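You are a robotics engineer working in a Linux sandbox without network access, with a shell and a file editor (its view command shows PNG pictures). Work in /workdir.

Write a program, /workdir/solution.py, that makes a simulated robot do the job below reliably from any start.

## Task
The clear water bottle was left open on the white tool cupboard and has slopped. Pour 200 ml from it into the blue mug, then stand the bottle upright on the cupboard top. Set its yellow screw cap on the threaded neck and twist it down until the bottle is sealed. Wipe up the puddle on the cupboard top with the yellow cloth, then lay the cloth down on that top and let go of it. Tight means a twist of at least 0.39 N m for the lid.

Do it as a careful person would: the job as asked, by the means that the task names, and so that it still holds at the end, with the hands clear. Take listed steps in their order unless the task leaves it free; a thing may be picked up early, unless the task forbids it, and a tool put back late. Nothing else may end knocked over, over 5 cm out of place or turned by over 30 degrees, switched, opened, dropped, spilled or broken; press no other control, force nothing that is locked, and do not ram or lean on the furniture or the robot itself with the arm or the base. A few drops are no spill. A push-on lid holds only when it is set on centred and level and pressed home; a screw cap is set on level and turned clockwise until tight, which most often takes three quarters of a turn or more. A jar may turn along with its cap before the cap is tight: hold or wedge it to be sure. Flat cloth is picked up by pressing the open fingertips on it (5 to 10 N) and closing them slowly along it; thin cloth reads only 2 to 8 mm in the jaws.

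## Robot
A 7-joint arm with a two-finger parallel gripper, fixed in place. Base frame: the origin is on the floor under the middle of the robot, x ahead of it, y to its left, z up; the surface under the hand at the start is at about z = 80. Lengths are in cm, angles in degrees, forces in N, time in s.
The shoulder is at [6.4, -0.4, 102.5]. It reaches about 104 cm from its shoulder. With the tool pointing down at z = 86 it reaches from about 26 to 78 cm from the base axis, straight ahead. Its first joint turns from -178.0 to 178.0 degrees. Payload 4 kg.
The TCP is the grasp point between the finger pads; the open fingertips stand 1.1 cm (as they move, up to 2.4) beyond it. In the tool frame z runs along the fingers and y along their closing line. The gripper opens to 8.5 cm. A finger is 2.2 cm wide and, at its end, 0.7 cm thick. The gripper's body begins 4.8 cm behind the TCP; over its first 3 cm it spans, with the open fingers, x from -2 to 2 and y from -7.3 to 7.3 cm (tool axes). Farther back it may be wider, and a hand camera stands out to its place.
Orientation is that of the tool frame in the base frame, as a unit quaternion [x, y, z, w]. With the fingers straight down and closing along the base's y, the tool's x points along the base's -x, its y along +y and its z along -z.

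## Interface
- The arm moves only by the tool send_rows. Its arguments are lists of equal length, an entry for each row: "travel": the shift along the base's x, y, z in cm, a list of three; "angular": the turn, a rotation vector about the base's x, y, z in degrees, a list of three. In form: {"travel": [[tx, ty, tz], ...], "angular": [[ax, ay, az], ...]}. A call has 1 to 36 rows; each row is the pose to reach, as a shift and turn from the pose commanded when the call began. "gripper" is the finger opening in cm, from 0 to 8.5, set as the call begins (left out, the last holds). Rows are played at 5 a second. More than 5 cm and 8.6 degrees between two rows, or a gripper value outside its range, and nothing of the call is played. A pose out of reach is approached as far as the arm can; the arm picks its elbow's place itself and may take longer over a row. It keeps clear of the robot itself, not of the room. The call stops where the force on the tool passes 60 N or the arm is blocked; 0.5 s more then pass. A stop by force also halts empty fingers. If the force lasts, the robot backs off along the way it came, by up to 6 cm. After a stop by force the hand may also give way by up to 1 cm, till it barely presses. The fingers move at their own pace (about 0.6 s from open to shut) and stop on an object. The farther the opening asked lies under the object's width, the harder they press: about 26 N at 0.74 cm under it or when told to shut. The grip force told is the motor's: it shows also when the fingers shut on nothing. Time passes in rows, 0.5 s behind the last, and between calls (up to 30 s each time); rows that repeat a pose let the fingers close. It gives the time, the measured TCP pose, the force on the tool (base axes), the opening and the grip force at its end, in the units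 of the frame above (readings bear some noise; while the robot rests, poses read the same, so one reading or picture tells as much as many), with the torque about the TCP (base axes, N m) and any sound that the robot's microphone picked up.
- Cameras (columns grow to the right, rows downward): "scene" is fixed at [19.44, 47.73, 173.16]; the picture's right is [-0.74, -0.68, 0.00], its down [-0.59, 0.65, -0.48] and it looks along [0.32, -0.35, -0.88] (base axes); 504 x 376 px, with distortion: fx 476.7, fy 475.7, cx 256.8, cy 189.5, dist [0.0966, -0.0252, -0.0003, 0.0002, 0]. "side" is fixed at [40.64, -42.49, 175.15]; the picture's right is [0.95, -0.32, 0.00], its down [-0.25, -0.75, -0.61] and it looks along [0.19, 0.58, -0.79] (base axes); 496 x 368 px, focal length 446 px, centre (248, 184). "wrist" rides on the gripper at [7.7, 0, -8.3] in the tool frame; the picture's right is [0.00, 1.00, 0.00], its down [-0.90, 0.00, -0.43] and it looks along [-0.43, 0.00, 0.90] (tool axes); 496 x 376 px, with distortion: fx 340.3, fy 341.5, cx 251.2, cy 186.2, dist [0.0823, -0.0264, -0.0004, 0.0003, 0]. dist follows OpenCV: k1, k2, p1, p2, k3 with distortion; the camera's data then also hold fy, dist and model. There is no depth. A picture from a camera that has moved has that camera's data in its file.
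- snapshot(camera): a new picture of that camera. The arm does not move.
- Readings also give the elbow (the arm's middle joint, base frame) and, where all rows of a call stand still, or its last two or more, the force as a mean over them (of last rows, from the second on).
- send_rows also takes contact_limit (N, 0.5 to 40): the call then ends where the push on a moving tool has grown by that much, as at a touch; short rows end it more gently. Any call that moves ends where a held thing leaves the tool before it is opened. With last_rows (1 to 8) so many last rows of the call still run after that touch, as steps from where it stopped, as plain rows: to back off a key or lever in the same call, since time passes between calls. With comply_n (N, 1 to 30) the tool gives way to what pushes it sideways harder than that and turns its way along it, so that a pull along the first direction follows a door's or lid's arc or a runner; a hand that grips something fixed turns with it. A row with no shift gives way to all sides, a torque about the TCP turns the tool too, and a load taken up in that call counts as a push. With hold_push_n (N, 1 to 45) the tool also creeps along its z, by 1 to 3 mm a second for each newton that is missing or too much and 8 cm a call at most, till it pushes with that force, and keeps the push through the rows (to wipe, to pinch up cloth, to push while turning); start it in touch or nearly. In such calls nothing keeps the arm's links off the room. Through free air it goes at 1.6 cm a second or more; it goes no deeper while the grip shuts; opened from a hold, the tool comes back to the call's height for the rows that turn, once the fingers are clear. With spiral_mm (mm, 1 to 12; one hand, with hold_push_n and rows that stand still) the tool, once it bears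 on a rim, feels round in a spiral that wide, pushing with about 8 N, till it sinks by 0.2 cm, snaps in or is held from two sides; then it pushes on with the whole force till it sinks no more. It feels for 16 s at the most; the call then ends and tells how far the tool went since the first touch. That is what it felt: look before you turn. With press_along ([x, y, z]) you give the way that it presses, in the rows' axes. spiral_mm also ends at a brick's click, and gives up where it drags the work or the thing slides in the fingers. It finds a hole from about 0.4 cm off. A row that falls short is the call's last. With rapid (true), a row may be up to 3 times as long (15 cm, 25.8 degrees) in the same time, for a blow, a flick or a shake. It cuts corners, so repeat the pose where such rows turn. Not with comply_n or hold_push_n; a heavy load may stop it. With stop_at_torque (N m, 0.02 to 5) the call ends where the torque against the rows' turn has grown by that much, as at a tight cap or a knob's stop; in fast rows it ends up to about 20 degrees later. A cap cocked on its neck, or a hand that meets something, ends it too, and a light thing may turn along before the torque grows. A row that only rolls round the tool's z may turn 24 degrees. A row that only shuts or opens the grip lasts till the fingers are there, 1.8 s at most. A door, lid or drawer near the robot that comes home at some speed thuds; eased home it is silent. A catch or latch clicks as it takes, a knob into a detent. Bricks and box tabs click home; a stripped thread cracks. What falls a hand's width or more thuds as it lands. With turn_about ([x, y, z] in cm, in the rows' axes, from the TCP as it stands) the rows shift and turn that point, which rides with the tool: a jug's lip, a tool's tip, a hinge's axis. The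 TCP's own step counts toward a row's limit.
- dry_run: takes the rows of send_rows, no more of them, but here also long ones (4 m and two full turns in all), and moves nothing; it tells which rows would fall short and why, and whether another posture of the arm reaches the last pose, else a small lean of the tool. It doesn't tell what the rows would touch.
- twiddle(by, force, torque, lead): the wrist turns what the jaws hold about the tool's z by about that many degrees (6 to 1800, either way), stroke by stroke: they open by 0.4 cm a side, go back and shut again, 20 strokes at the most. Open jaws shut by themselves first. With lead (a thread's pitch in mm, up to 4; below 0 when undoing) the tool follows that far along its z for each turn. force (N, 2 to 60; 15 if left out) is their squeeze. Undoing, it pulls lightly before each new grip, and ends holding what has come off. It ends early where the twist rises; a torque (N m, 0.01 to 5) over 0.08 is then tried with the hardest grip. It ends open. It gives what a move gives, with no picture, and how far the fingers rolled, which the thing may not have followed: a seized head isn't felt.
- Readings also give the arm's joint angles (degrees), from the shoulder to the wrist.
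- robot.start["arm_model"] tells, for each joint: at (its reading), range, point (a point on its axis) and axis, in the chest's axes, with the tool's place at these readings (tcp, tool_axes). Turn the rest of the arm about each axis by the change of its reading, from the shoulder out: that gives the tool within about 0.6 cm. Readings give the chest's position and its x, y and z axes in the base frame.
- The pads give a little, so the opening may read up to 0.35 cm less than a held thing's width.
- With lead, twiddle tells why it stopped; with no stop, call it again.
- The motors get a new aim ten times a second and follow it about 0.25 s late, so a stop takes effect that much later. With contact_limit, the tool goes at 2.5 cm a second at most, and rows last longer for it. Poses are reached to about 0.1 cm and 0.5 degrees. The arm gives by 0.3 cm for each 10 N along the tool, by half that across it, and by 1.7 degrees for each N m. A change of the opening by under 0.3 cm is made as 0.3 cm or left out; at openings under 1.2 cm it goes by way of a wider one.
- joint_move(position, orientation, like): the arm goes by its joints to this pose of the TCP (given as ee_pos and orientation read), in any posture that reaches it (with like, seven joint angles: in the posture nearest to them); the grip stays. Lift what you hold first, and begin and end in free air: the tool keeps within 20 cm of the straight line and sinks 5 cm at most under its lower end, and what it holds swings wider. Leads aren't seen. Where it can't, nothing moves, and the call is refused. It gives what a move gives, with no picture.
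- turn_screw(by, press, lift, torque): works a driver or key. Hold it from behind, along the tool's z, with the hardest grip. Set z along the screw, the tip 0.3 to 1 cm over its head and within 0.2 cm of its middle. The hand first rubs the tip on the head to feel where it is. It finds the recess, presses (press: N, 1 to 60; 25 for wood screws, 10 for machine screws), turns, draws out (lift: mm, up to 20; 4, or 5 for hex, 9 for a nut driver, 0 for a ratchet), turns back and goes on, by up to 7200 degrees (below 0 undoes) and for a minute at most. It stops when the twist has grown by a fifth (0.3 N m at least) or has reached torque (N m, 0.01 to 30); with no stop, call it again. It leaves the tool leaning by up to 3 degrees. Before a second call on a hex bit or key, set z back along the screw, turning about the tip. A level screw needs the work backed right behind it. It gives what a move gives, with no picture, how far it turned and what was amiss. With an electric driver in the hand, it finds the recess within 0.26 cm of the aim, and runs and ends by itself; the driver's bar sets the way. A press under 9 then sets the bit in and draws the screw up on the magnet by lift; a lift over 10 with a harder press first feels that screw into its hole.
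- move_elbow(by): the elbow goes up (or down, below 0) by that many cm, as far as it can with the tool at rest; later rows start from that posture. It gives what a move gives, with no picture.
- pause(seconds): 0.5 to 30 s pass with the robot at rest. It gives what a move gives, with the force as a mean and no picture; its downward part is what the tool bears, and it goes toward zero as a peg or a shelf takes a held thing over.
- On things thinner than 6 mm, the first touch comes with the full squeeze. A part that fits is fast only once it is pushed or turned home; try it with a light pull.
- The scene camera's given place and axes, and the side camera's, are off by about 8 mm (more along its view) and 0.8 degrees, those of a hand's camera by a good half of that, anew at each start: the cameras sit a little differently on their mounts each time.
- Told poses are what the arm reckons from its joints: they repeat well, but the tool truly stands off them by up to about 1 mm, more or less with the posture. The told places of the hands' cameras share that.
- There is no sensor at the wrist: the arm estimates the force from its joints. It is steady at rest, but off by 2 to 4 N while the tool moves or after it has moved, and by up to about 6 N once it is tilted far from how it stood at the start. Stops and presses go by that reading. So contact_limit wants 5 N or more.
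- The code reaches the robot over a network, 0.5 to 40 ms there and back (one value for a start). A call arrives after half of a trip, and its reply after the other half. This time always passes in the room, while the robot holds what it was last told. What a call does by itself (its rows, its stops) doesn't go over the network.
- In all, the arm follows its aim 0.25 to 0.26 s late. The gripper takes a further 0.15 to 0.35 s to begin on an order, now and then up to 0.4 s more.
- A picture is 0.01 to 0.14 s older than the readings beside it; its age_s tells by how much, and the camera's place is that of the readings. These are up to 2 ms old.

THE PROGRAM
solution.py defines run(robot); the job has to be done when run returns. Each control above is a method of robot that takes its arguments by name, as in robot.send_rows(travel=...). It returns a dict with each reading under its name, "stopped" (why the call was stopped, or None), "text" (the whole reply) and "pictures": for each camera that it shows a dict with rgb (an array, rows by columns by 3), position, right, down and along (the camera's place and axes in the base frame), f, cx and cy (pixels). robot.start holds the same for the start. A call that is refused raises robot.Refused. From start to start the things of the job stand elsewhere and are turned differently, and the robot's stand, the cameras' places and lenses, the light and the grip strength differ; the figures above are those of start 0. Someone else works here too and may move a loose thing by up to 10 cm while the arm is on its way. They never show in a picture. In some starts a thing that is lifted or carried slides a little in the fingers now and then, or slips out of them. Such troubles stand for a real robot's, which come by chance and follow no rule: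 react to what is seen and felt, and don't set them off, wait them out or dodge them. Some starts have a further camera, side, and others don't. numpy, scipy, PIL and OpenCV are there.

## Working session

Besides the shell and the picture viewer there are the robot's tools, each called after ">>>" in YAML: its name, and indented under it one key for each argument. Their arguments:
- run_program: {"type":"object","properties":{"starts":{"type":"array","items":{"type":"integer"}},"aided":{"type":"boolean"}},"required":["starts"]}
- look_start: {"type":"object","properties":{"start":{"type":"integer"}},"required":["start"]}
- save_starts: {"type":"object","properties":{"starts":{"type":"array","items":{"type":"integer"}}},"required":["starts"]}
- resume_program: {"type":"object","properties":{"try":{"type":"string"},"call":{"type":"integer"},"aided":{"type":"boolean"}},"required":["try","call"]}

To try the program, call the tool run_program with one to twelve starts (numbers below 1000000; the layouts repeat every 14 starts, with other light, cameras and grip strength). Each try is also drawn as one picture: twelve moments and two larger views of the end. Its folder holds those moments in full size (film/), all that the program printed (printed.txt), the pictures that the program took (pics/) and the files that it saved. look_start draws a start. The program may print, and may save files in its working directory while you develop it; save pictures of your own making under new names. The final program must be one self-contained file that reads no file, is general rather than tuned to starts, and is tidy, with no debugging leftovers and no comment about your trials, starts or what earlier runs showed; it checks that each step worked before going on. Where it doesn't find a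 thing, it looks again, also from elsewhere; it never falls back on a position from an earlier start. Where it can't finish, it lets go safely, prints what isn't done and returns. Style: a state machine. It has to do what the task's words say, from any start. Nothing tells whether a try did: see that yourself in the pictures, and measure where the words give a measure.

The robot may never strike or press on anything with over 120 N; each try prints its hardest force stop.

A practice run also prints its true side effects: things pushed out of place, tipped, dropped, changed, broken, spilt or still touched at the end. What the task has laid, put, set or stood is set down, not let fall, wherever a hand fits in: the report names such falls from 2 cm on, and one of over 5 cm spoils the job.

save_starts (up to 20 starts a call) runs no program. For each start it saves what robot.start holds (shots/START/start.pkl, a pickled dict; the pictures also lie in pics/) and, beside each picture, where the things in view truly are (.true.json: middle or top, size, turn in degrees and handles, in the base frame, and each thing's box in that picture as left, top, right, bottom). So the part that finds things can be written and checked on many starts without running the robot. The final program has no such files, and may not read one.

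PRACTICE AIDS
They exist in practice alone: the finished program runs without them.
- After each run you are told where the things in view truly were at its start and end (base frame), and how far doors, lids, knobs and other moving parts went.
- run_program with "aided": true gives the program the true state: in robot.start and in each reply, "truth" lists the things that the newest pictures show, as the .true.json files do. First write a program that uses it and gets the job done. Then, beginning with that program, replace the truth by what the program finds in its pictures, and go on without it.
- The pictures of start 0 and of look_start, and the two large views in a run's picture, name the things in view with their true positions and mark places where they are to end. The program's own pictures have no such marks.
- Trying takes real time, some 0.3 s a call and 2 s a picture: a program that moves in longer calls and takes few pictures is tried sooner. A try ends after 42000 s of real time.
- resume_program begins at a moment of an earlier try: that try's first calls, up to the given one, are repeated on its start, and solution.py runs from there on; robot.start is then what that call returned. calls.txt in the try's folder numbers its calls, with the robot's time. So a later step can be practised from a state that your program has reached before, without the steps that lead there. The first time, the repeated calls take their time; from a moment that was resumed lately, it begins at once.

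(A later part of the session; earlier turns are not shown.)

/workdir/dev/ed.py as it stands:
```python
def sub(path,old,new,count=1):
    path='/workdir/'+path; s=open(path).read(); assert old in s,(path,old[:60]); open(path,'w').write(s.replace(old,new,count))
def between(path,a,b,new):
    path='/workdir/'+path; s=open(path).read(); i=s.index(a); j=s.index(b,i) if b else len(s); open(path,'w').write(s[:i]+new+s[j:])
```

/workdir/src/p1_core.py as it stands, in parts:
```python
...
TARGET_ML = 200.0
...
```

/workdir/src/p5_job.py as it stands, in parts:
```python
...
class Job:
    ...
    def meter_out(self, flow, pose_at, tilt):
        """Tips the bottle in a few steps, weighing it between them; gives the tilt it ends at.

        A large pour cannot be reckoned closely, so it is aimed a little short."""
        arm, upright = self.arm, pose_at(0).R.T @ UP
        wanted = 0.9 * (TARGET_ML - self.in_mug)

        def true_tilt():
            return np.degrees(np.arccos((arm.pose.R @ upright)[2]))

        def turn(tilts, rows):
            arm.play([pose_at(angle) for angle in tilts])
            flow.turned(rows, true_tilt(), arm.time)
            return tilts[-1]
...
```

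```bash
cd /workdir; cat src/p3_eyes.py
```

```text
from p2_vision import *


class Eyes:
    """Takes pictures and keeps the room up to date. The sightings of things that
    stand still also tell how the hand camera really sits on its mount."""

    def __init__(self, robot, arm, room):
        self.robot, self.arm, self.room = robot, arm, room
        self.shapes = dict(SHAPES)
        self.fixed = {name: View(picture) for name, picture in robot.start["pictures"].items() if name != "wrist"}
        self.known_blue = dict.fromkeys(self.fixed, False)
        self.learn_blue()
        self.error = np.zeros(6)  # shift and turn of the hand camera, in its own axes
        self.views = []
        self.tracks = []  # one for each stay of a thing at one place
        self.current = {}  # name -> its present track
        first = self._hand_view(robot.start["pictures"]["wrist"])
        self.mount = Pose(arm.pose.to_local(first.told.p), arm.pose.R.T @ first.told.R)

    def _hand_view(self, picture):
        view = View(picture)
        view.camera = self._corrected(view.told, self.error)
        view.hide_fingers(self.arm.pose, self.arm.width)
        self.views.append(view)
        return view

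    @staticmethod
    def _corrected(told, error):
        return Pose(told.to_base(error[:3]), told.R @ Rotation.from_rotvec(error[3:], degrees=True).as_matrix())

    def pose_for(self, target, heading, pitch, distance, roll=0.0):
        """Tool pose from which the camera sees a target a little above the picture's middle."""
        along = direction(heading, pitch)
        x, y, z = pointing(heading, pitch + 6).T
        axes = rotation(along, roll) @ np.column_stack([y, -x, z]) @ self.mount.R.T
        return Pose(target - distance * along - axes @ self.mount.p, axes)

    def snap(self):
        return self._hand_view(self.robot.snapshot(camera="wrist")["pictures"]["wrist"])

    def look(self, skip=()):
        """Takes a picture with the hand camera and notes the things in it."""
        view = self.snap()
        self.note(view, skip)
        return view

    def note(self, view, skip=()):
        """Enters what a picture shows; a thing that is off its old line of sight has been moved."""
        for name, foot in self._round_things(view, skip).items():
            shape, track = self.shapes[name], self.current.get(name)
            anchor = at_height(foot, (shape.low + shape.high) / 2)
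            ray = anchor - view.camera.p
            leeway = 0.4 + np.linalg.norm(ray) / 50
            if not track or np.linalg.norm(np.cross(track["anchor"] - anchor, unit(ray))) > leeway:
                track = self.current[name] = dict(anchor=anchor, sightings=[])
                self.tracks.append(track)
            track["sightings"].append((view.told, unit(ray @ view.camera.R)))
            view.found[name] = foot
        self._adjust()
        if "mug" in view.found:
            self._note_handle(view)
        self._note_cloth(view)
        self._note_puddle(view)

    def forget(self, name):
        """Drops what is known of a thing's place."""
        for table in (self.current, self.room.places, self.room.outlines):
            table.pop(name, None)

    def is_sure_of(self, name):
        """Whether two pictures have shown a round thing at the same place."""
        return name in self.current and len(self.current[name]["sightings"]) > 1

    def _round_things(self, view, skip):
        """The round things that show: each is tried where it was, and on the patches of its colour."""
        guesses = [(name, foot) for name, foot in self.room.places.items() if name in self.shapes]
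        for name, shape in self.shapes.items():
            for outline in blobs(getattr(view, shape.colour) * view.clear > 0.4, 25)[:8]:
                guess = view.on_level((outline.min(0) + outline.max(0)) / 2, (shape.low + shape.high) / 2)[0]
                width = np.ptp(outline, axis=0).max() * view.camera.to_local(guess)[2] / view.lens[0, 0]
                strayed = self.is_sure_of(name) and apart(guess, self.room.places[name]) > 15
                if 0.6 < width / (2 * shape.radius) < 2.2 and self.room.on_top(guess, -4.0) and not strayed:
                    guesses.append((name, guess))
        matches = [(*match_shape(view, self.shapes[name], guess), name) for name, guess in guesses if name not in skip]
        things, taken = {}, np.zeros_like(view.clear)
        for fit, foot, name in sorted(matches, key=lambda match: -match[0]):
            shape = self.shapes[name]
            if fit > shape.least and name not in things:
                body = view.paint(cylinder(foot, shape.radius, shape.high, shape.low)) * getattr(view, shape.colour)
                if (body * taken).sum() < 0.5 * body.sum():
                    things[name], taken = foot, np.maximum(taken, body > 0)
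        return things

    def _adjust(self):
        """Fits the camera's mounting error and the things' places to all sightings."""
        if not self.tracks:
            return
        index, told, rays = zip(*[(i, told, ray) for i, track in enumerate(self.tracks)
                                  for told, ray in track["sightings"]])
        eyes, axes = np.array([pose.p for pose in told]), np.array([pose.R for pose in told])
        anchors = np.array([track["anchor"] for track in self.tracks])

        def misses(guess):
            anchors[:, :2] = guess[6:].reshape(-1, 2)
            offsets = np.einsum("nij,ni->nj", axes, anchors[list(index)] - eyes) - guess[:3]
            offsets = offsets @ Rotation.from_rotvec(guess[3:6], degrees=True).as_matrix()
            noise = 0.04 + 0.0015 * offsets[:, 2:]
            return np.concatenate([(np.cross(offsets, rays) / noise).ravel(), guess[:3] / 0.4, guess[3:6] / 0.4])

        fit = least_squares(misses, np.concatenate([self.error, anchors[:, :2].ravel()]), loss="soft_l1", f_scale=2)
        self.error = fit.x[:6]
        for track, place in zip(self.tracks, fit.x[6:].reshape(-1, 2)):
            track["anchor"][:2] = place
        for view in self.views:
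            view.camera = self._corrected(view.told, self.error)
        self.room.places.update({name: at_height(track["anchor"], 0) for name, track in self.current.items()})

    def _note_handle(self, view):
        """Votes for the heading of the mug's handle: blue beside the mug's own outline."""
        foot = self.room.places["mug"]
        body = view.paint(cylinder(foot, MUG_RADIUS + 0.4, MUG_HEIGHT))
        headings = np.arange(0, 360, 10)
        bow = [(5.0, 8.0), (6.2, 7.6), (7.1, 6.4), (7.2, 5.0), (6.5, 3.6), (5.2, 2.7)]
        points = np.array([[at_height(foot + out * direction(heading), h) for out, h in bow] for heading in headings])
        votes = np.nansum(view.sample((view.blue - 0.5) * (1 - body), points), axis=1)
        track = self.current["mug"]
        track["votes"] = track.get("votes", 0) + votes + (np.roll(votes, 1) + np.roll(votes, -1)) / 2
        self.room.handle = headings[track["votes"].argmax()]

    def _note_cloth(self, view):
        """Takes the cloth's outline from a picture that shows all of it."""
        outlines = blobs(view.yellow * view.clear > 0.5, 1500)
        if outlines:
            inner = cv2.erode(view.clear, np.ones((5, 5)), borderValue=0)
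            outline = view.on_level(cv2.approxPolyDP(outlines[0], 1.5, True)[:, 0], 0.4)
            if (len(outline) > 2 and area_of(outline) > 50 and self.room.on_top(middle_of(outline))
                    and inner[outlines[0][:, 1], outlines[0][:, 0]].mean() > 0.93):
                self.room.outlines["cloth"] = outline
                view.found["cloth"] = middle_of(outline)

    def _note_puddle(self, view):
        """Keeps the largest wet patch seen, as a picture may show only a part of it."""
        patches = wet_patches(view, self.room)
        if patches:
            self.room.outlines["puddle"] = max(patches[0], self.room.outlines.get("puddle", patches[0]), key=area_of)
            view.found["puddle"] = middle_of(patches[0])

    def guess_cupboard(self):
        """Places the cupboard roughly, starting from the cloth on it; False if no picture shows the cloth."""
        views = [*self.fixed.values(), *self.views]
        outlines = [view.on_level(outline, 0.4) for view in views for outline in blobs(view.yellow > 0.5, 400)[:1]]
        outlines = [outline for outline in outlines if 100 < area_of(outline) < 900]
        if not outlines:
            return False
        self.room.outlines["cloth"] = max(outlines, key=area_of)
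        self.room.frame = frame_at(search_furniture(views, middle_of(self.room.outlines["cloth"])))
        return True

    def fit_cupboard(self):
        """Places the cupboard closely, from the hand camera's pictures; gives how well it fits."""
        stages = [(4.0, 1.0, 4.0), (2.0, 0.5, 2.5), (0.9, 0.3, 1.5), (0.7, 0.12, 1.0), (0.7, 0.04, 1.0)]
        place, fit = refine_furniture(self.views, np.array([*self.room.frame.p[:2], self.room.ahead - 90]), stages)
        self.room.frame = frame_at(place)
        return fit

    def renew_fixed(self):
        """Takes new pictures with the fixed cameras."""
        self.fixed = {name: View(self.robot.snapshot(camera=name)["pictures"][name]) for name in self.fixed}

    def learn_blue(self):
        """Notes where the fixed cameras' pictures show blue while the mug's place is known."""
        for name, view in self.fixed.items():
            self.known_blue[name] |= cv2.dilate(view.blue, np.ones((5, 5))) > 0.25

    def mug_has_moved(self):
        """Whether a fixed camera now shows blue near the mug where there was none before."""
        self.renew_fixed()
        mug, shares = self.room.places["mug"], []
        for name, view in self.fixed.items():
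            new = (view.blue > 0.6) * ~self.known_blue[name] * view.paint(cylinder(mug, 15.0, MUG_HEIGHT))
            shares.append(new.sum() / max(view.paint(cylinder(mug, MUG_RADIUS, MUG_HEIGHT)).sum(), 100))
        return max(shares, default=0.0) > 0.04

    def height_of_grip(self, axes, before):
        """How high on the bottle the fingers are, given its axes (x up, z away from the hand) and the last height.

        The neck ring is just out of the picture until the bottle slides down; None if it does not show.
        """
        view, heights = self.snap(), before + np.arange(-1, 3.2, 0.05)

        def yellow(up, sideways):
            points = [[(RING_HEIGHT + up - height, y, -RING_RADIUS) for y in sideways] for height in heights]
            return np.nan_to_num(view.sample(view.yellow, Pose(self.arm.pose.p, axes).to_base(points))).mean(1)

        middle = np.linspace(-0.5, 0.5, 5)
        scores = yellow(0.08, middle) - yellow(-0.12, middle) - yellow(0.15, (-2.3, -2.1, 2.1, 2.3))
        return np.average(heights, weights=scores > 0.6) if scores.max() > 0.6 else None


# ------------------------------------------------------------------- pouring

def bottle_volume(level, tilt=0.0):
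    """Water (ml) under a level, taken from the middle of the foot, in a bottle tilted so far."""
    height, slice_ = np.linspace(BORE_HEIGHTS[0], BOTTLE_HEIGHT, 210, retstep=True)
    radius, tilt = np.interp(height, BORE_HEIGHTS, BORE_RADII), np.radians(max(tilt, 1.0))
    cut = np.clip((np.asarray(level)[..., None] - height * np.cos(tilt)) / np.sin(tilt) / radius, -1, 1)
    return (radius ** 2 * (np.pi - np.arccos(cut) + cut * np.sqrt(1 - cut * cut))).sum(-1) * slice_


class Flow:
    """Reckons how much has run out of the bottle.

    It follows many guesses of the first fill and of the true tilt through a model of
    the flow over the lip, and weighs them by how the bottle gets lighter. The force
    reading is steady only while the arm rests, so each rest has an offset of its own.
    """
    WEIR = 30.0  # ml a second with the water 1 cm over the lip
    LAG = 0.25  # seconds, of the arm behind its rows
    ROW = 0.2  # seconds
    ON, BACK = 4.0, 5.0  # degrees a row

    def __init__(self, fill, doubt):
        heads, tilts = np.linspace(0, 8, 161), np.arange(121)
        lips = BOTTLE_HEIGHT * np.cos(np.radians(tilts)) - LIP_RADIUS * np.sin(np.radians(tilts))
        # ml a second, by tilt and content
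        self.table = np.array([np.interp(np.arange(520), bottle_volume(lip + heads, tilt), self.WEIR * heads ** 2)
                               for tilt, lip in zip(tilts, lips)])
        self.safe_tilt = tilts[self.table[:, int(fill + 2.5 * doubt)] == 0].max() - 3.0  # nothing flows yet
        fills, self.skews = np.array(list(product(np.linspace(-3, 3, 61), np.linspace(-3, 3, 19)))).T
        self.prior = fills ** 2 + self.skews ** 2
        self.first = np.maximum(fill + doubt * fills, 0)
        self.left = self.first.copy()
        self.time, self.tilt, self.rests = 0.0, 0.0, []

    @property
    def weights(self):
        """How likely each guess is; a stray weighing counts for little."""
        misfit = self.prior + sum(5 * np.log1p(((rest - np.median(rest, axis=0)) / 2.6) ** 2).sum(0)
                                  for rest in self.rests if rest)
        weights = np.exp((misfit.min() - misfit) / 2)
        return weights / weights.sum()

    @property
    def poured(self):
        return self.weights @ (self.first - self.left)

    @property
    def remaining(self):
        return self.weights @ self.left

    def _drain(self, left, seconds, tilt_at):
        """What is left after that time, with the tilt given for each moment of it."""
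        count = int(seconds / 0.05) + 1
        for moment in (np.arange(count) + 0.5) * seconds / count:
            cells = np.broadcast_arrays(tilt_at(moment), left)
            left = left - seconds / count * map_coordinates(self.table, cells, order=1, mode="nearest")
        return left

    def turned(self, rows, tilt, time):
        """Notes a call that turned the bottle to this tilt over its last rows, and ended then."""
        end = time - self.time - 0.5 + self.LAG
        self.left = self._drain(self.left, time - self.time, lambda moment: self.skews + np.interp(
            moment, [end - rows * self.ROW, end], [self.tilt, tilt]))
        self.time, self.tilt = time, tilt
        self.rests.append([])

    def weighed(self, upward_force, tilt, time):
        """Notes the mean force over a short rest that ended then. It is of no use if the arm still crept."""
        middle = self._drain(self.left, time - 0.5 - self.time, lambda _: tilt + self.skews)
        if abs(tilt - self.tilt) < 0.3:
            self.rests[-1].append(upward_force / 0.00981 + middle)
        self.left, self.time, self.tilt = self._drain(middle, 0.5, lambda _: tilt + self.skews), time, tilt

    def outcomes(self, further, waits, caution=0.0):
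        """Totals poured if the bottle is turned on by these angles, kept there so long and turned back."""
        further, waits = np.broadcast_arrays(np.atleast_1d(further), waits)
        guesses = np.searchsorted(np.cumsum(self.weights), np.linspace(0.02, 0.98, 25))[:, None]
        turning = np.ceil(further / self.ON) * self.ROW
        start, back = self.tilt + self.skews[guesses], self.LAG + turning + waits

        def tilt_at(moment):
            return (start + further * np.clip((moment - self.LAG) / np.maximum(turning, 1e-6), 0, 1)
                    - np.maximum(moment - back, 0) * self.BACK / self.ROW)

        more = self.left[guesses] - self._drain(self.left[guesses], back.max() + 1.0, tilt_at)
        return self.poured + more.mean(0) + caution * more.std(0)
```

```bash
cd /workdir; cat src/p4_job.py; cat dev/use.sh dev/stage1.py dev/harness.py dev/build.py
```

```text
from p3_eyes import *


# ------------------------------------------------------------------ planning

CARRY_HEIGHT = 1.8  # of the bottle's foot
CAP_OPENING = 5.0
LEANS = 0, 10, 20, 30, 38  # of the tool from straight down, for more reach
HAND_CAMERA = 7.7, 0.0, -8.3  # in the tool frame
PAST_CAP = 2.2  # what lies so far aside shows just beside a cap in the fingers
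CLOTH_OPENING = 6.5
WEDGE_TILT = 40.0
WEDGE_TWIST = 36.0

Stroke = namedtuple("Stroke", "heading lean span")
Wedge = namedtuple("Wedge", "grip stood tilting away slide")


def bottle_balls(tool, foot, heights=(3, 7, 11, 13, 17, 20.5)):
    """Balls round the upright bottle, in the frame of the tool that holds it."""
    return np.array([[*tool.to_local(foot + h * UP), np.interp(h, [13, 19], [BOTTLE_RADIUS, 1.6])] for h in heights])


def cap_grip(under, heading, lean, tip_height):
    """Tool pose with the pads on a cap, given the middle of the cap's underside."""
    axes = pointing(heading, 90 - lean)
    off_middle = 0.45 * np.sin(np.radians(lean)) * axes[:, 0]
    return Pose(under + tip_height * UP - fingertip(2 * CAP_RADIUS) * axes[:, 2] + off_middle, axes)


def sighting(foot, axes, aside=5.0):
    """Tool pose from which the hand camera sees the bottle's neck, so far aside from the fingers' line."""
    return Pose(at_height(foot, RING_HEIGHT + 0.2) - axes @ [aside, 0, 8.8], axes)


def tips_at(point, height, heading, lean, opening=0.0):
    """Tool pose with the fingertips' lower edge that high over a point."""
    axes = pointing(heading, 90 - lean)
    return Pose(at_height(point, height + 1.1 * np.sin(np.radians(lean))) - fingertip(opening) * axes[:, 2], axes)


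class Moves:
    """Chooses how each step is done, for the room as it is and the arm as it stands."""

    def __init__(self, arm, kinematics, room):
        self.arm, self.kinematics, self.room = arm, kinematics, room
        self.planner = Planner(kinematics, room)
        self.rate = self.planner.rate
        self.grip_pitch, self.grip_height = 0.0, GRASP_HEIGHT  # of the hand on the bottle

    def view(self, camera_pose, target, distance, turn, pitch, roll):
        """A place to look at a point from, turned about so far left of straight at the wall."""
        def plan(more_turn, more_pitch, farther):
            heading, reach = self.room.ahead + turn + more_turn, distance + farther
            if not self.room.in_sight(target - reach * direction(heading, pitch + more_pitch), target):
                return None
            found = self.rate([camera_pose(target, heading, pitch + more_pitch, reach, roll)], 8.5,
                              penalty=abs(more_turn) / 90 + abs(more_pitch) / 30 + abs(farther) / 20)
            return found and found._replace(cost=found.cost + np.abs(found.joints - self.arm.joints).max() / 300)

        return best(plan(*option) for option in product(range(-60, 61, 15), (-16, -8, 0, 8, 16), (-6, 0, 6, 12)))

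    # The bottle, held by its body

    def grasp(self):
        def plan(turn, pitch, opening):
            grasp = Pose(at_height(self.room.places["bottle"], GRASP_HEIGHT), pointing(self.room.ahead + turn, pitch))
            return self.rate(dense([grasp.backed(9).moved(11 * UP), grasp.backed(5.5), grasp]), opening, ("bottle",),
                             penalty=abs(turn + 15) / 300 + (pitch - 10) / 40 + (8.5 - opening) / 2,
                             detail=(pitch, opening))

        return best(plan(*option) for option in product(range(-88, 73, 8), (10, 18, 26), (8.5, 7.5)))

    def bottle_pose(self, foot, heading):
        """Tool pose with the upright bottle in the hand."""
        return Pose(foot + self.grip_height * UP, pointing(heading, self.grip_pitch))

    def pour_pose(self, heading, side, tilt):
        """Tool pose with the bottle tilted to one side and its lip led over the mug."""
        towards = direction(heading + 90 * side)
        short = np.interp(tilt, [0, 55, 72], [11.5, 2.0, 0.8])
        height = np.interp(tilt, [0, 30, 60, 75, 82, 90, 100],
                           [BOTTLE_HEIGHT + CARRY_HEIGHT, 21.2, 15.7, 13.1, 12.1, 11.2, 10.6])
        for_camera = np.interp(tilt, [60, 85], [0, (self.grip_pitch - 10) / 14])  # it passes the mug's rim
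        lip = at_height(self.room.places["mug"] - short * towards, height + for_camera)
        upright = self.bottle_pose(lip - BOTTLE_HEIGHT * UP - LIP_RADIUS * towards, heading)
        return upright.turned(np.cross(UP, towards), tilt, lip)

    def _with_bottle(self, path, skip=(), **options):
        load = bottle_balls(self.arm.pose, self.arm.pose.p - self.grip_height * UP)
        return self.rate(path, self.arm.width, skip, load, (self.arm.bend,), **options)

    def _carry(self, goal):
        """The way for the upright bottle to a pose: direct, or round by the open part of the top."""
        here = self.arm.pose
        ways = [[]] + [[Pose(self.room.point(u, v, here.height), axes)] for axes in (goal.R, here.R)
                       for u, v in ((-20, 4), (-20, -3), (-30, -3), (-14, -10))]
        plans = []
        for way in ways:
            plans.append(self._with_bottle(dense([here, *way, goal]), penalty=0.2 * len(way), detail=[*way, goal]))
            if plans[0] and plans[0].cost < 0.4:
                break
        return best(plans)

    def pour(self):
        plans = []
        for turn, side in product(range(-80, 81, 10), (1, -1)):
            heading = self.room.ahead + turn
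            tilting = [self.pour_pose(heading, side, tilt) for tilt in np.linspace(0, 98, 11)]
            over_handle = max(0.0, -direction(heading + 90 * side) @ direction(self.room.handle)) ** 6
            penalty = 0.3 * over_handle + abs(turn + 20) / 300
            hand = self.rate(tilting, self.arm.width, bends=(self.arm.bend,))
            tip = hand and self._with_bottle(tilting, ("mug",), penalty=penalty + hand.cost / 2)
            way = tip and self._carry(tilting[0])
            plans.append(way and way._replace(cost=way.cost + tip.cost, detail=(way.detail, heading, side)))
        return best(plans)

    def stand(self):
        """Where to stand the bottle: well off the cloth, near the corner, in easy reach and with room for the hand."""
        room = self.room

        def drawback(spot):
            elbow_room = room.distance(at_height(spot, 25), ("top", *room.places))
            return (apart(spot, room.point(CABINET_LEFT - 12, WALL - 12)) / 30
                    + max(0, 4.5 - room.free_radius(spot)) / 2 + max(0, 6.5 - room.gap_to("cloth", spot)) / 5
                    + max(0, apart(spot, self.kinematics.shoulder) - 61) / 25 + max(0, 12 - elbow_room) / 5
                    + max(0, 15 - apart(spot, room.places["cap"])) / 4)

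        spots = [room.point(u, v) for u, v in product(np.arange(-34, 20, 1.0), np.arange(-15, 16, 1.0))]
        spots = [spot for spot in spots if room.gap_to("cloth", spot) > 5.4 and room.free_radius(spot) > 3.3]
        chosen = None
        for cost, spot in sorted(((drawback(spot), spot) for spot in spots), key=itemgetter(0))[::2]:
            if chosen and cost > chosen.cost - 0.25:
                break
            for heading in room.ahead + np.arange(-75, 61, 15):
                down = self.bottle_pose(spot, heading)
                leave = self.rate(dense([down, down.backed(6), down.backed(9).moved(11 * UP)]), 8.5,
                                  bends=(self.arm.bend,))
                way = leave and self._carry(down.moved(CARRY_HEIGHT * UP))
                turn = np.linalg.norm(turn_between(self.arm.pose.R, down.R))
                chosen = best([chosen, way and leave._replace(cost=cost + way.cost + leave.cost + turn / 400,
                                                              detail=way.detail)])
        return chosen

    # The cap

    def _hides(self, tool, point):
        """A penalty if the hand camera would see a yellow thing at that point against the cloth."""
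        ray = point - tool.to_base(HAND_CAMERA)
        return np.clip(1 - self.room.gap_to("cloth", point + ray * (TOP - point[2]) / ray[2]) / 4, 0, 1)

    def _stroke(self, lean):
        """The best stroke for running the cap down with the tool leaning so far."""
        under = at_height(self.room.places["bottle"], CAP_SEAT + 0.2)

        def plan(turn, span):
            stroke = Stroke(self.room.ahead + turn + span / 2, lean, span)
            grip = cap_grip(under, stroke.heading, lean, 0.25)
            hover = sighting(under, grip.R, PAST_CAP)
            path = [hover, grip.moved(3 * UP), grip, *arc(grip, -UP, span, under, 15)]
            return self.rate(path, CAP_OPENING, ("bottle", "cap"), bends=(1,), detail=stroke,
                             penalty=(110 - span) / 150 + lean / 20 + self._hides(hover, under))

        return best(plan(*option) for option in product(range(-180, 180, 10), (110, 80, 55)))

    def thread(self):
        return best(self._stroke(lean) for lean in LEANS)

    def pick_cap(self):
        """Picks the cap up so that the hand can also set it on and run it down."""
        plans = []
        for lean in LEANS:
            stroke = self._stroke(lean)
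            for turn in range(-180, 180, 20) if stroke else ():
                grip = cap_grip(self.room.places["cap"], stroke.detail.heading + turn, lean,
                                0.2 + 1.1 * np.sin(np.radians(lean)))
                high = grip.raised_to(stroke.path[0].height)
                path = dense([grip.moved(6.5 * UP), grip, high, stroke.path[0]])
                plans.append(self.rate(path, CAP_OPENING, ("cap",), bends=(1,), penalty=stroke.cost + abs(turn) / 900,
                                       detail=(grip, high, stroke.detail)))
            if best(plans) and best(plans).cost < (lean + 10) / 20:
                break
        return best(plans)

    def wedge(self):
        """Plans the grip on the cap and the way into the corner, with the twist at its end."""
        room, foot = self.room, self.room.places["bottle"]
        under = at_height(foot, CAP_SEAT)
        plans = []
        for skew, slide in product((0, -8, 8, -16, 16), (4, 7, 10, 13, 16)):
            inwards = room.ahead - 45 + skew
            away = -direction(inwards)
            pivot = room.point(CABINET_LEFT - 2.8, WALL - 2.2) + FOOT_RADIUS * np.cos(np.radians(WEDGE_TILT)) * away
            start = pivot + (slide - FOOT_RADIUS) * away
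            track = np.linspace(pivot + 2 * away, start, 6)
            if min(room.free_radius(point, ("bottle",)) for point in track) < 3.2:
                continue
            # A cap that merely lies on the neck shows by coming down beside it.
            carrying = apart(start, foot) / 30 + 1.5 * (apart(start, foot) < 3.4)
            for lean, turn in product(LEANS, (0, -15, 15)):
                grip = cap_grip(under, inwards + WEDGE_TWIST / 2 + turn, lean, 0.1)
                stood = grip.moved(start - foot)
                tilting = arc(stood, np.cross(UP, away), WEDGE_TILT, start + FOOT_RADIUS * away, 2.5)
                wedged = tilting[-1].moved(-slide * away)
                axis = direction(inwards, 90 - WEDGE_TILT)
                path = (dense([sighting(foot, grip.R), grip.moved(3 * UP), grip, stood])
                        + tilting[3::4] + through([tilting[-1], wedged])
                        + arc(wedged, axis, WEDGE_TWIST, wedged.to_base(grip.to_local(under)), 12))
                plans.append(self.rate(path, 4.0, ("bottle",), bottle_balls(grip, foot, (6, 10, 13)),
                                       penalty=lean / 20 + abs(skew) / 20 + abs(turn) / 40 + carrying,
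                                       detail=Wedge(grip, stood, tilting, away, slide)))
        return best(plans)

    # The cloth

    def pinch(self):
        def plan(turn, lean):
            pinch = tips_at(self.room.place_of("cloth"), 0.5, self.room.ahead + turn, lean, CLOTH_OPENING)
            return self.rate(dense([pinch.moved(18 * UP), pinch]), CLOTH_OPENING, bends=(1,),
                             penalty=lean / 20 + abs(turn + 90) / 200)

        return best(plan(*option) for option in product(range(-150, 91, 15), (0, 10, 20)))

    def _lanes(self):
        """Ends of the strokes that cover the puddle, kept off the things beside it."""
        room = self.room
        local = room.frame.to_local(room.outlines["puddle"])
        low, high = local.min(0), local.max(0)
        ends = []
        for lane, v in enumerate(np.linspace(low[1] + 0.6, high[1] - 0.6, int((high[1] - low[1]) / 3) + 2)):
            points = [room.point(u, v) for u in np.arange(low[0] - 3.5, high[0] + 1.5, 0.5)]
            points = [point for point in points if room.free_radius(point, ("puddle", "cloth")) > 5.8]
            ends += [points[0], points[-1]][::(-1) ** lane] if points else []
        return ends

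    def wipe(self):
        here, ends = self.arm.pose, self._lanes()

        def plan(turn, lean):
            poses = [tips_at(end, 1.7, self.room.ahead + turn, lean) for end in ends]
            above = poses[0].moved(-12 * self.room.frame.R[:, 0]).raised_to(here.height)
            return self.rate(dense([here, above, *poses]), 0.7, bends=(self.arm.bend,),
                             penalty=lean / 30 + abs(turn + 90) / 200, detail=(above, poses))

        return best(plan(*option) for option in product(range(-150, 31, 15), (0, 10, 20, 30, 40))) if ends else None
printf "import sys\nsys.path.insert(0,'/workdir/dev')\nfrom $1 import run\n" > /workdir/solution.py
from harness import *
def run(robot):
    spy,job=make(robot)
    try: job.run()
    finally:
        finish(spy,job); print(' / '.join(l.split(' #')[0] for l in LOG if not l.startswith(' ')))
"""dev wrapper: logs the states, compares with the truth; never part of the solution"""
import sys,time,pickle,os; sys.path[:0]=['/workdir/src','/workdir/dev']
import p5_job as J
from p5_job import *
np.set_printoptions(precision=2,suppress=True,linewidth=220)
LOG=[]
class Spy:
    def __init__(s,robot):
        s.r=robot; s.start=robot.start; s.Refused=robot.Refused; s.truth={}; s.n=0; s.t0=time.time(); s.calls=[]; s.see(robot.start); s.job=None; s.state=''
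    def see(s,r):
        for t in r.get('truth',[]): s.truth[t['name']]=t
    def __getattr__(s,name):
        def f(**k):
            s.n+=1
            if s.n>600 or time.time()-s.t0>3000: raise RuntimeError('budget')
            try: r=getattr(s.r,name)(**k)
            except s.Refused as e:
                s.calls.append(dict(n=s.n,call=name,state=s.state,args=k,refused=str(e),truth={})); LOG.append('   ! %d %s refused: %s %s'%(s.n,name,e,np.round(k.get('like',0)))); raise
            s.see(r)
            e={x:r[x] for x in r if x not in('pictures','text','truth','arm_model')}; e.update(n=s.n,call=name,state=s.state,args=k,truth=dict(s.truth))
            if name=='snapshot': e['pic']=r['pictures'][k['camera']]; e['ee']=s.last; 
            if 'ee_pos' in r: s.last=(r['ee_pos'],r['orientation'],r['grip_width'])
            s.calls.append(e)
            if r.get('sound') or (r.get('stopped') and 'changed by as much' not in r['stopped']): LOG.append('   ! %d %s %s %s'%(s.n,name,r.get('stopped'),r.get('sound')))
            return r
        return f
NAMES={'bottle':'water bottle','cap':'lid','mug':'mug','tape':'masking tape'}
def true_place(spy,n):
    t=spy.truth.get(NAMES[n])
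    if t is None: return None
    p=np.array(t['centre'],float)
    return p-1.9*direction(t['yaw']) if n=='mug' else p
def rel(spy):
    l,b=spy.truth['lid'],spy.truth['water bottle']; ax=unit(np.array(l['centre'])-b['centre']); xs=[]
    for t in (l,b):
        h=direction(t['yaw']); xs.append(unit(h-UP*(h@ax)/ax[2]))
    return np.degrees(np.arctan2(np.cross(xs[0],xs[1])@ax,xs[0]@xs[1]))
def errors(job):
    spy=job.arm.robot; out=[]
    if not spy.truth or job.room.frame is None: return ''
    for n,p in job.room.places.items():
        t=true_place(spy,n)
        if t is not None: out.append('%s %.2f'%(n,apart(p,t)))
    st=spy.state
    if st in('pour','check_mug'): out.append('ML %.0f left %.0f'%(job.in_mug,job.fill[0]))
    if st in('save_bottle','stand_bottle','take_bottle','cap_is_on'): out.append('tilt %s grip %.1f'%(spy.truth['water bottle'].get('tilt'),job.moves.grip_height))
    if st in('set_cap','thread_cap','tighten_cap','twist_in_corner','check_top') and 'lid' in spy.truth: out.append('REL %.1f lid z %.1f'%(rel(spy),spy.truth['lid']['centre'][2]))
    if job.held=='bottle' and st in('take_bottle','pour'): out.append('inhand %s'%job.arm.pose.to_local(spy.truth['water bottle']['centre']))
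    return ' '.join(out)
def make(robot,quiet=False):
    spy=Spy(robot); job=Job(spy); spy.job=job
    for n in ['survey','take_bottle','pour','stand_bottle','check_mug','take_cap','set_cap','thread_cap','tighten_cap','take_cloth','wipe','lay_cloth','check_top','check_puddle','put_cap_back','look_round','save_bottle','cap_is_on','regrip_cap','cap_came_off','twist_in_corner']:
        if hasattr(job,n):
            def wrap(fn,n=n):
                def g():
                    spy.state=n; n0=spy.n; t0=time.process_time()
                    try: return fn()
                    finally: LOG.append('%s #%d-%d t=%.0f cpu=%.0f | %s'%(n,n0+1,spy.n,job.arm.time,time.process_time()-t0,errors(job)))
                g.__name__=n; return g
            setattr(job,n,wrap(getattr(job,n)))
    mo=job.meter_out
    def meter_out(flow,*a):
        r=mo(flow,*a); LOG.append('   flow poured %.0f fill %.0f'%(flow.poured,flow.poured+flow.remaining)); return r
    job.meter_out=meter_out
    tw=job.twist
    def twist(*a):
        r=tw(*a); LOG.append('   twist %.2f squeeze %.0f'%(r,job.arm.squeeze)); return r
    job.twist=twist
    return spy,job
def finish(spy,job):
    st={k:v for k,v in spy.start.items()}
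    pickle.dump(dict(start=st,calls=spy.calls),open('calls.pkl','wb'))
    open('log.txt','w').write('\n'.join(LOG)+'\n')
import re,sys
parts=[re.sub(r'^from p\d_\w+ import \*\n+','',open('/workdir/src/%s.py'%n).read()).strip('\n') for n in('p1_core','p2_vision','p3_eyes','p4_job','p5_job')]
s='\n\n\n'.join(parts)+'\n'; open('/workdir/solution.py','w').write(s); compile(s,'solution.py','exec')
print(len(s.splitlines()),'lines'); [print('long',i+1,len(l),l.strip()[:50]) for i,l in enumerate(s.splitlines()) if len(l)>120]
```

```bash
cd /workdir; python3 - <<'E'
import sys; sys.path.insert(0,'dev')
from ed import *
sub('src/p5_job.py','wanted = 0.9 * (TARGET_ML - self.in_mug)','wanted = 0.86 * (TARGET_ML - self.in_mug)')
sub('src/p5_job.py','A large pour cannot be reckoned closely, so it is aimed a little short.','A pour cannot be reckoned closely and cannot be taken back, so it is aimed a little short.')
E
sh dev/use.sh stage1; cat src/p2_vision.py
```

```text
from p1_core import *


# -------------------------------------------------------------------- seeing

class View:
    """A picture with its camera (x right, y down, z along) and its colours."""

    def __init__(self, picture):
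        axes = np.column_stack([picture["right"], picture["down"], picture["along"]])
        self.told = Pose(np.array(picture["position"], float), Rotation.from_matrix(axes).as_matrix())
        self.camera = self.told
        self.lens = np.array([[picture["f"], 0, picture["cx"]],
                              [0, picture.get("fy", picture["f"]), picture["cy"]], [0, 0, 1]], float)
        self.distortion = np.array(picture.get("dist", np.zeros(5)), float)
        rgb = np.asarray(picture["rgb"], np.float32) + 4
        grey = rgb[(rgb.min(2) > 0.7 * rgb.max(2)) & (rgb.min(2) > 60) & (rgb.max(2) < 254)]
        cast = np.median(grey / grey.mean(1, keepdims=True), axis=0) if len(grey) > 500 else np.ones(3)
        self.rgb = rgb / cast.astype(np.float32)
        red, green, blue = self.rgb.transpose(2, 0, 1)
        brightest = np.maximum(self.rgb.max(2), 45)
        yellowness = (np.minimum(red, green) - blue) / brightest
        self.yellow = np.clip((yellowness - 0.2) / 0.25, 0, 1)
        self.pale_yellow = np.clip((yellowness - 0.11) / 0.2, 0, 1)  # thin things blur into what is behind them
        self.blue = np.clip(((blue - np.maximum(red, 0.7 * green)) / brightest - 0.25) / 0.25, 0, 1)
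        self.light = np.log(self.rgb.mean(2))
        self.tint = np.log((green + blue) / (2 * red))  # water is a little blue-green
        self.clear = np.ones(red.shape, np.float32)  # 0 where the hand is in the way
        self.found = {}  # name -> place of each thing that shows

    def project(self, points):
        """Pixels of points in the base frame; far outside for what is beside or behind the camera."""
        x, y, z = np.moveaxis(self.camera.to_local(points), -1, 0)
        outside = np.hypot(x, y) > 1.3 * z
        x, y = x / np.maximum(z, 1e-6), y / np.maximum(z, 1e-6)
        k1, k2, p1, p2, k3 = self.distortion
        r2 = np.minimum(x * x + y * y, 2.0)
        gain = 1 + r2 * (k1 + r2 * (k2 + r2 * k3))
        column = x * gain + 2 * p1 * x * y + p2 * (r2 + 2 * x * x)
        row = y * gain + 2 * p2 * x * y + p1 * (r2 + 2 * y * y)
        pixels = np.stack([column, row], -1) * np.diag(self.lens)[:2] + self.lens[:2, 2]
        return np.where(outside[..., None], np.clip(pixels * 3, -3000, 3000) - (z <= 0)[..., None] * 9000, pixels)

    def slopes(self, pixels):
        """Rays through pixels in the camera's axes, each with z = 1."""
        flat = cv2.undistortPoints(np.array(pixels, float).reshape(-1, 1, 2), self.lens, self.distortion)[:, 0]
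        return np.column_stack([flat, np.ones(len(flat))])

    def on_level(self, pixels, height):
        """Where the rays through pixels meet a level above the cupboard top."""
        rays = self.slopes(pixels) @ self.camera.R.T
        return self.camera.p + rays * ((TOP + height - self.camera.p[2]) / rays[:, 2:])

    def sample(self, image, points):
        """An image's values at a table of points, NaN where they do not show."""
        pixels = self.project(points).astype(np.float32)
        return cv2.remap(np.where(self.clear > 0, image, np.float32(np.nan)), pixels[..., 0], pixels[..., 1],
                         cv2.INTER_LINEAR, borderValue=np.nan)

    def paint(self, points):
        """Mask of the convex body with these corners."""
        mask = np.zeros(self.clear.shape, np.uint8)
        hull = cv2.convexHull(np.round(self.project(points) * 16).astype(np.int32))
        return cv2.fillConvexPoly(mask, hull, 255, cv2.LINE_AA, 4).astype(np.float32) / 255

    def hide_fingers(self, tool, opening):
        half, tip = opening / 2, fingertip(opening)
        for side in (-1, 1):
            corners = [(x * wide, side * (half + y), z) for x in (-1, 1)
                       for wide, z, out in ((1.5, tip + 0.3, 1.2), (1.7, -1.5, 2.4), (2.2, -3.0, 2.8))
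                       for y in (-0.35, out)]
            self.clear[self.paint(tool.to_base(corners)) > 0] = 0


# Round things: colour, radius, heights of the coloured part's foot and top, radius of the
# opening on top, and the least fit at which the thing counts as seen.
Shape = namedtuple("Shape", "colour radius low high mouth least")
SHAPES = dict(
    cap=Shape("yellow", CAP_RADIUS - 0.03, 0.0, CAP_HEIGHT - 0.05, 0.0, 0.45),
    bottle=Shape("pale_yellow", RING_RADIUS, RING_HEIGHT, RING_HEIGHT + 0.45, 1.3, 0.25),
    mug=Shape("blue", MUG_RADIUS, 0.2, MUG_HEIGHT, 3.6, 0.22),
    tape=Shape("blue", TAPE_RADIUS, 0.0, TAPE_HEIGHT, 4.1, 0.55))
CAPPED = Shape("yellow", CAP_RADIUS - 0.03, RING_HEIGHT, CAP_SEAT + CAP_HEIGHT - 0.05, 0.0, 0.45)


def match_shape(view, shape, foot):
    """Slides a round thing's outline over its colour; gives how well it fits and where its foot is."""
    middle = (shape.low + shape.high) / 2
    colour = getattr(view, shape.colour) * view.clear
    for reach in (0.8, 0.25, 0.1):
        anchor = view.project(at_height(foot, middle))
        size = view.lens[0, 0] * shape.radius / np.linalg.norm(at_height(foot, middle) - view.camera.p)
        ends = cylinder(foot, shape.radius, shape.high, shape.low)
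        body = view.paint(ends)
        if not 3 < size < 150 or body.sum() < 20:
            return 0.0, foot
        coloured = body * (1 - view.paint(circle(at_height(foot, shape.high), shape.mouth)) * (shape.mouth > 0))
        width = 2 * int(max(2, size / 4)) + 1
        around = cv2.dilate(body, cv2.getStructuringElement(cv2.MORPH_ELLIPSE, (width, width))) - coloured
        x, y, w, h = cv2.boundingRect(np.uint8(coloured + around > 0))
        pad = int(max(3, reach * size))
        window = np.pad(colour, pad)[y:y + h + 2 * pad, x:x + w + 2 * pad]
        fits = cv2.matchTemplate(cv2.GaussianBlur(window, (0, 0), 1.2),
                                 (coloured - around)[y:y + h, x:x + w], cv2.TM_CCORR)
        foot = at_height(view.on_level(anchor + peak(fits) - pad, middle)[0], 0)
    pixels = view.project(ends)
    whole = (pixels > 1).all() and (pixels < np.array(colour.shape[::-1]) - 2).all()
    if not whole or (coloured * view.clear).sum() < 0.93 * coloured.sum():
        return 0.0, foot
    return (colour * coloured).sum() / coloured.sum() - 1.5 * (colour * around).sum() / around.sum(), foot


def peak(scores):
    """Column and row of the highest score, to a fraction of a cell."""
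    row, column = np.array(np.unravel_index(scores[1:-1, 1:-1].argmax(), np.subtract(scores.shape, 2))) + 1
    lines = scores[row, column - 1:column + 2], scores[row - 1:row + 2, column]
    return np.array([column, row]) + [np.clip((c - a) / max(4 * b - 2 * a - 2 * c, 1e-6), -1, 1) for a, b, c in lines]


def refine(scores, guess, steps, reach=4):
    """The best of ever finer grids round a guess, and its score."""
    grid = np.array(list(product(range(-reach, reach + 1), repeat=len(guess))), float)
    for step in steps:
        guesses = guess + grid * step
        found = scores(guesses)
        guess = guesses[found.argmax()]
    return guess, found.max()


def blobs(mask, least):
    """Outlines of a mask's patches of at least so many pixels, the largest first."""
    outlines, _ = cv2.findContours(np.uint8(mask), cv2.RETR_EXTERNAL, cv2.CHAIN_APPROX_NONE)
    sized = [(cv2.contourArea(cv2.convexHull(outline)), outline[:, 0]) for outline in outlines]
    return [outline for area, outline in sorted(sized, key=lambda pair: -pair[0]) if area >= least]


def furniture_marks(gap):
    """Pairs of points on the furniture, so far apart, of which the first looks darker than the second."""
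    left, right, front, high = CABINET_LEFT, CABINET_RIGHT, CABINET_FRONT, CABINET_HEIGHT
    pairs = []

    def add(start, end, count, dark, bright):
        pairs.extend((point + dark, point + bright) for point in np.linspace(start, end, count))

    half = gap / 2
    for side in (-1, 1):
        add((side * HALF_WIDTH, -17, 0), (side * HALF_WIDTH, 10, 0), 7, (side * half, 0, 0), (-side * half, 0, 0))
    add((-37, HALF_DEPTH, 0), (left - 2, HALF_DEPTH, 0), 16, (0, min(half, 1), 0), (0, -half, 0))
    drawers = (right - left - 1.3) / 4, (high - 0.5) / 3
    if gap > 1.5:
        add((-37, -HALF_DEPTH - 2, 0), (37, -HALF_DEPTH - 2, 0), 16, (0, -half, 0), (0, half, 0))
        add((left + 2, front, 0), (right - 2, front, 0), 12, (0, 0, 3.5), (0, -gap, 0))
        add((left + 2, front, high), (right - 2, front, high), 12, (0, 0, -4.5), (0, gap, 0))
        for u, out in ((left, -1), (right, 1)):
            add((u, front, 4), (u, front, high - 5), 8, (-3 * out, 0, 0), (half * out, 0, 0))
        for column, row in product(range(4), range(3)):
            u, h = left + 0.65 + (column + 0.5) * drawers[0], row * drawers[1]
            add((u, front, h), (u, front, h), 1, (0, -0.8, 5.3), (0, 0, 7.6))
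        return np.array(pairs)
    for side in (-1, 1):
        add((-37, -HALF_DEPTH - 0.15, 0), (37, -HALF_DEPTH - 0.15, 0), 24, (0, 0, 0), (0, side * gap, 0))
        for column, row in product(range(5), range(3)):
            u, h = left + 0.65 + column * drawers[0], row * drawers[1]
            if 0 <= column + side / 2 <= 4:
                add((u, front, h + 1.8), (u, front, h + 4.2), 2, (side * gap, 0, 0), (0, 0, 0))
        for column, row in product(range(4), range(4)):
            u, h = left + 0.65 + (column + 0.5) * drawers[0], 0.25 + row * drawers[1]
            if 0 <= row + side / 2 <= 3:
                add((u - 3.6, front, h), (u + 3.6, front, h), 2, (0, 0, side * gap), (0, 0, 0))
    return np.array(pairs)


def frame_at(place):
    """The cupboard's frame for a place given as (x, y, heading)."""
    return Pose(at_height(place, 0), rotation(UP, place[2]))


def furniture_scores(views, marks, blur, places):
    """How well the furniture's marks show for each of its places (x, y, heading)."""
    total = np.zeros(len(places))
    for view in views:
        light = cv2.GaussianBlur(view.light, (0, 0), blur)
        for index in np.array_split(np.arange(len(places)), len(places) // 1500 + 1):
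            points = marks.reshape(-1, 3) @ rotation(UP, places[index, 2]).transpose(0, 2, 1)
            points += np.column_stack([places[index, :2], np.full(len(index), TOP)])[:, None]
            seen = view.sample(light, points)
            total[index] += np.nansum(np.tanh((seen[:, 1::2] - seen[:, ::2]) / 0.25), axis=1)
    return total / len(marks)


def refine_furniture(views, place, stages):
    """Narrows the furniture's place down in stages of (gap of the marks, step, blur); gives it with its score."""
    for gap, step, blur in stages:
        scores = partial(furniture_scores, views, furniture_marks(gap), blur)
        place, score = refine(scores, place, [step * np.array([1, 1, 1.6])], 3)
    return place, score


def search_furniture(views, cloth):
    """The furniture's place, given a point on its top and that its front faces the robot."""
    u, v, heading = np.array(list(product(np.arange(-34, 35, 2.0), np.arange(-14, 15, 2.0), range(0, 360, 4)))).T
    turns = rotation(UP, heading)
    middles = cloth - u[:, None] * turns[:, :, 0] - v[:, None] * turns[:, :, 1]
    facing = (middles[:, :2] * turns[:, :2, 1]).sum(1) > HALF_DEPTH + 10
    places = np.column_stack([middles[:, :2], heading])[facing]
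    scores = furniture_scores(views, furniture_marks(4.0), 3.0, places)
    refined = [refine_furniture(views, places[i], [(2.0, 0.6, 1.5)]) for i in np.argsort(-scores)[:12]]
    return max(refined, key=itemgetter(1))[0]


def round_edge(view, image, contrast, radius, middles, mask=None):
    """How clearly an image falls off outwards across a level circle, for each middle that it may have."""
    inner, outer = (middles[:, None] + circle(np.zeros(3), radius + beyond, 72) for beyond in (-0.09, 0.09))
    steps = np.tanh((view.sample(image, inner) - view.sample(image, outer)) / contrast)
    if mask is not None:
        steps *= view.sample(mask, outer)
    return np.nansum(steps, axis=1) / steps.shape[1]


def water_in_mug(view):
    """What the mug holds (ml), by the depth of the water's edge under the rim; None if no edge shows."""
    whiteness = cv2.GaussianBlur(np.log(view.rgb[..., 0] / view.rgb[..., 2]), (0, 0), 0.7)

    def rim_at(offsets):
        return at_height(view.found["mug"], MUG_HEIGHT) + offsets @ view.camera.R.T

    offset, _ = refine(lambda offsets: round_edge(view, whiteness, 0.4, MUG_RADIUS - 0.1, rim_at(offsets)),
                       np.zeros(3), np.outer([1, 0.35, 0.12], [0.12, 0.12, 0.4]), 5)
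    rim, depths = rim_at(offset), np.arange(0.6, MUG_HEIGHT - MUG_FLOOR, 0.02)
    scores = round_edge(view, cv2.GaussianBlur(view.tint, (0, 0), 1.2), 0.08, MUG_BORE, rim - np.outer(depths, UP),
                        view.paint(circle(rim, MUG_BORE + 0.1)))
    if scores.max() < 0.07:
        return None
    weights = np.maximum(scores - 0.7 * scores.max(), 0) * (np.abs(depths - depths[scores.argmax()]) < 0.4)
    return np.pi * MUG_BORE ** 2 * (MUG_HEIGHT - MUG_FLOOR - np.average(depths, weights=weights))


def wet_patches(view, room, cell=0.25):
    """Outlines of the patches on the top that are darker and bluer than the paint round them."""
    u, v = np.meshgrid(np.arange(1.5 - HALF_WIDTH, HALF_WIDTH - 1.5, cell),
                       np.arange(0.7 - HALF_DEPTH, HALF_DEPTH - 2, cell))
    points = room.frame.to_base(np.stack([u, v, 0 * u], -1))
    cabinet = list(product((CABINET_LEFT - 1, CABINET_RIGHT + 1), (CABINET_FRONT - 2, WALL), (0, CABINET_HEIGHT)))
    hidden = view.paint(room.frame.to_base(cabinet)) + cv2.dilate(view.yellow + view.blue, np.ones((7, 7)))
    for _, foot, radius, height in room.cylinders():
        hidden += view.paint(cylinder(foot, radius + 0.6, height))
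    bare = view.sample(hidden, points) < 0.1
    if bare.sum() * cell ** 2 < 100:
        return []
    wet = bare
    for image, least in ((-view.light, 0.04), (view.tint, 0.02)):
        values = view.sample(cv2.GaussianBlur(image, (0, 0), 1.5), points)
        values = np.where(bare, values - np.median(values[bare]), 0) / least
        paint = cv2.medianBlur(np.uint8(np.clip(128 + 10 * values, 0, 255)), int(9 / cell) * 2 + 1)
        wet = wet & (values - (paint - 128.0) / 10 > 1)
    wet = cv2.morphologyEx(np.uint8(wet), cv2.MORPH_OPEN, np.ones((4, 4)))
    return [points[outline[:, 1], outline[:, 0]] for outline in blobs(wet, 1.5 / cell ** 2)]
```

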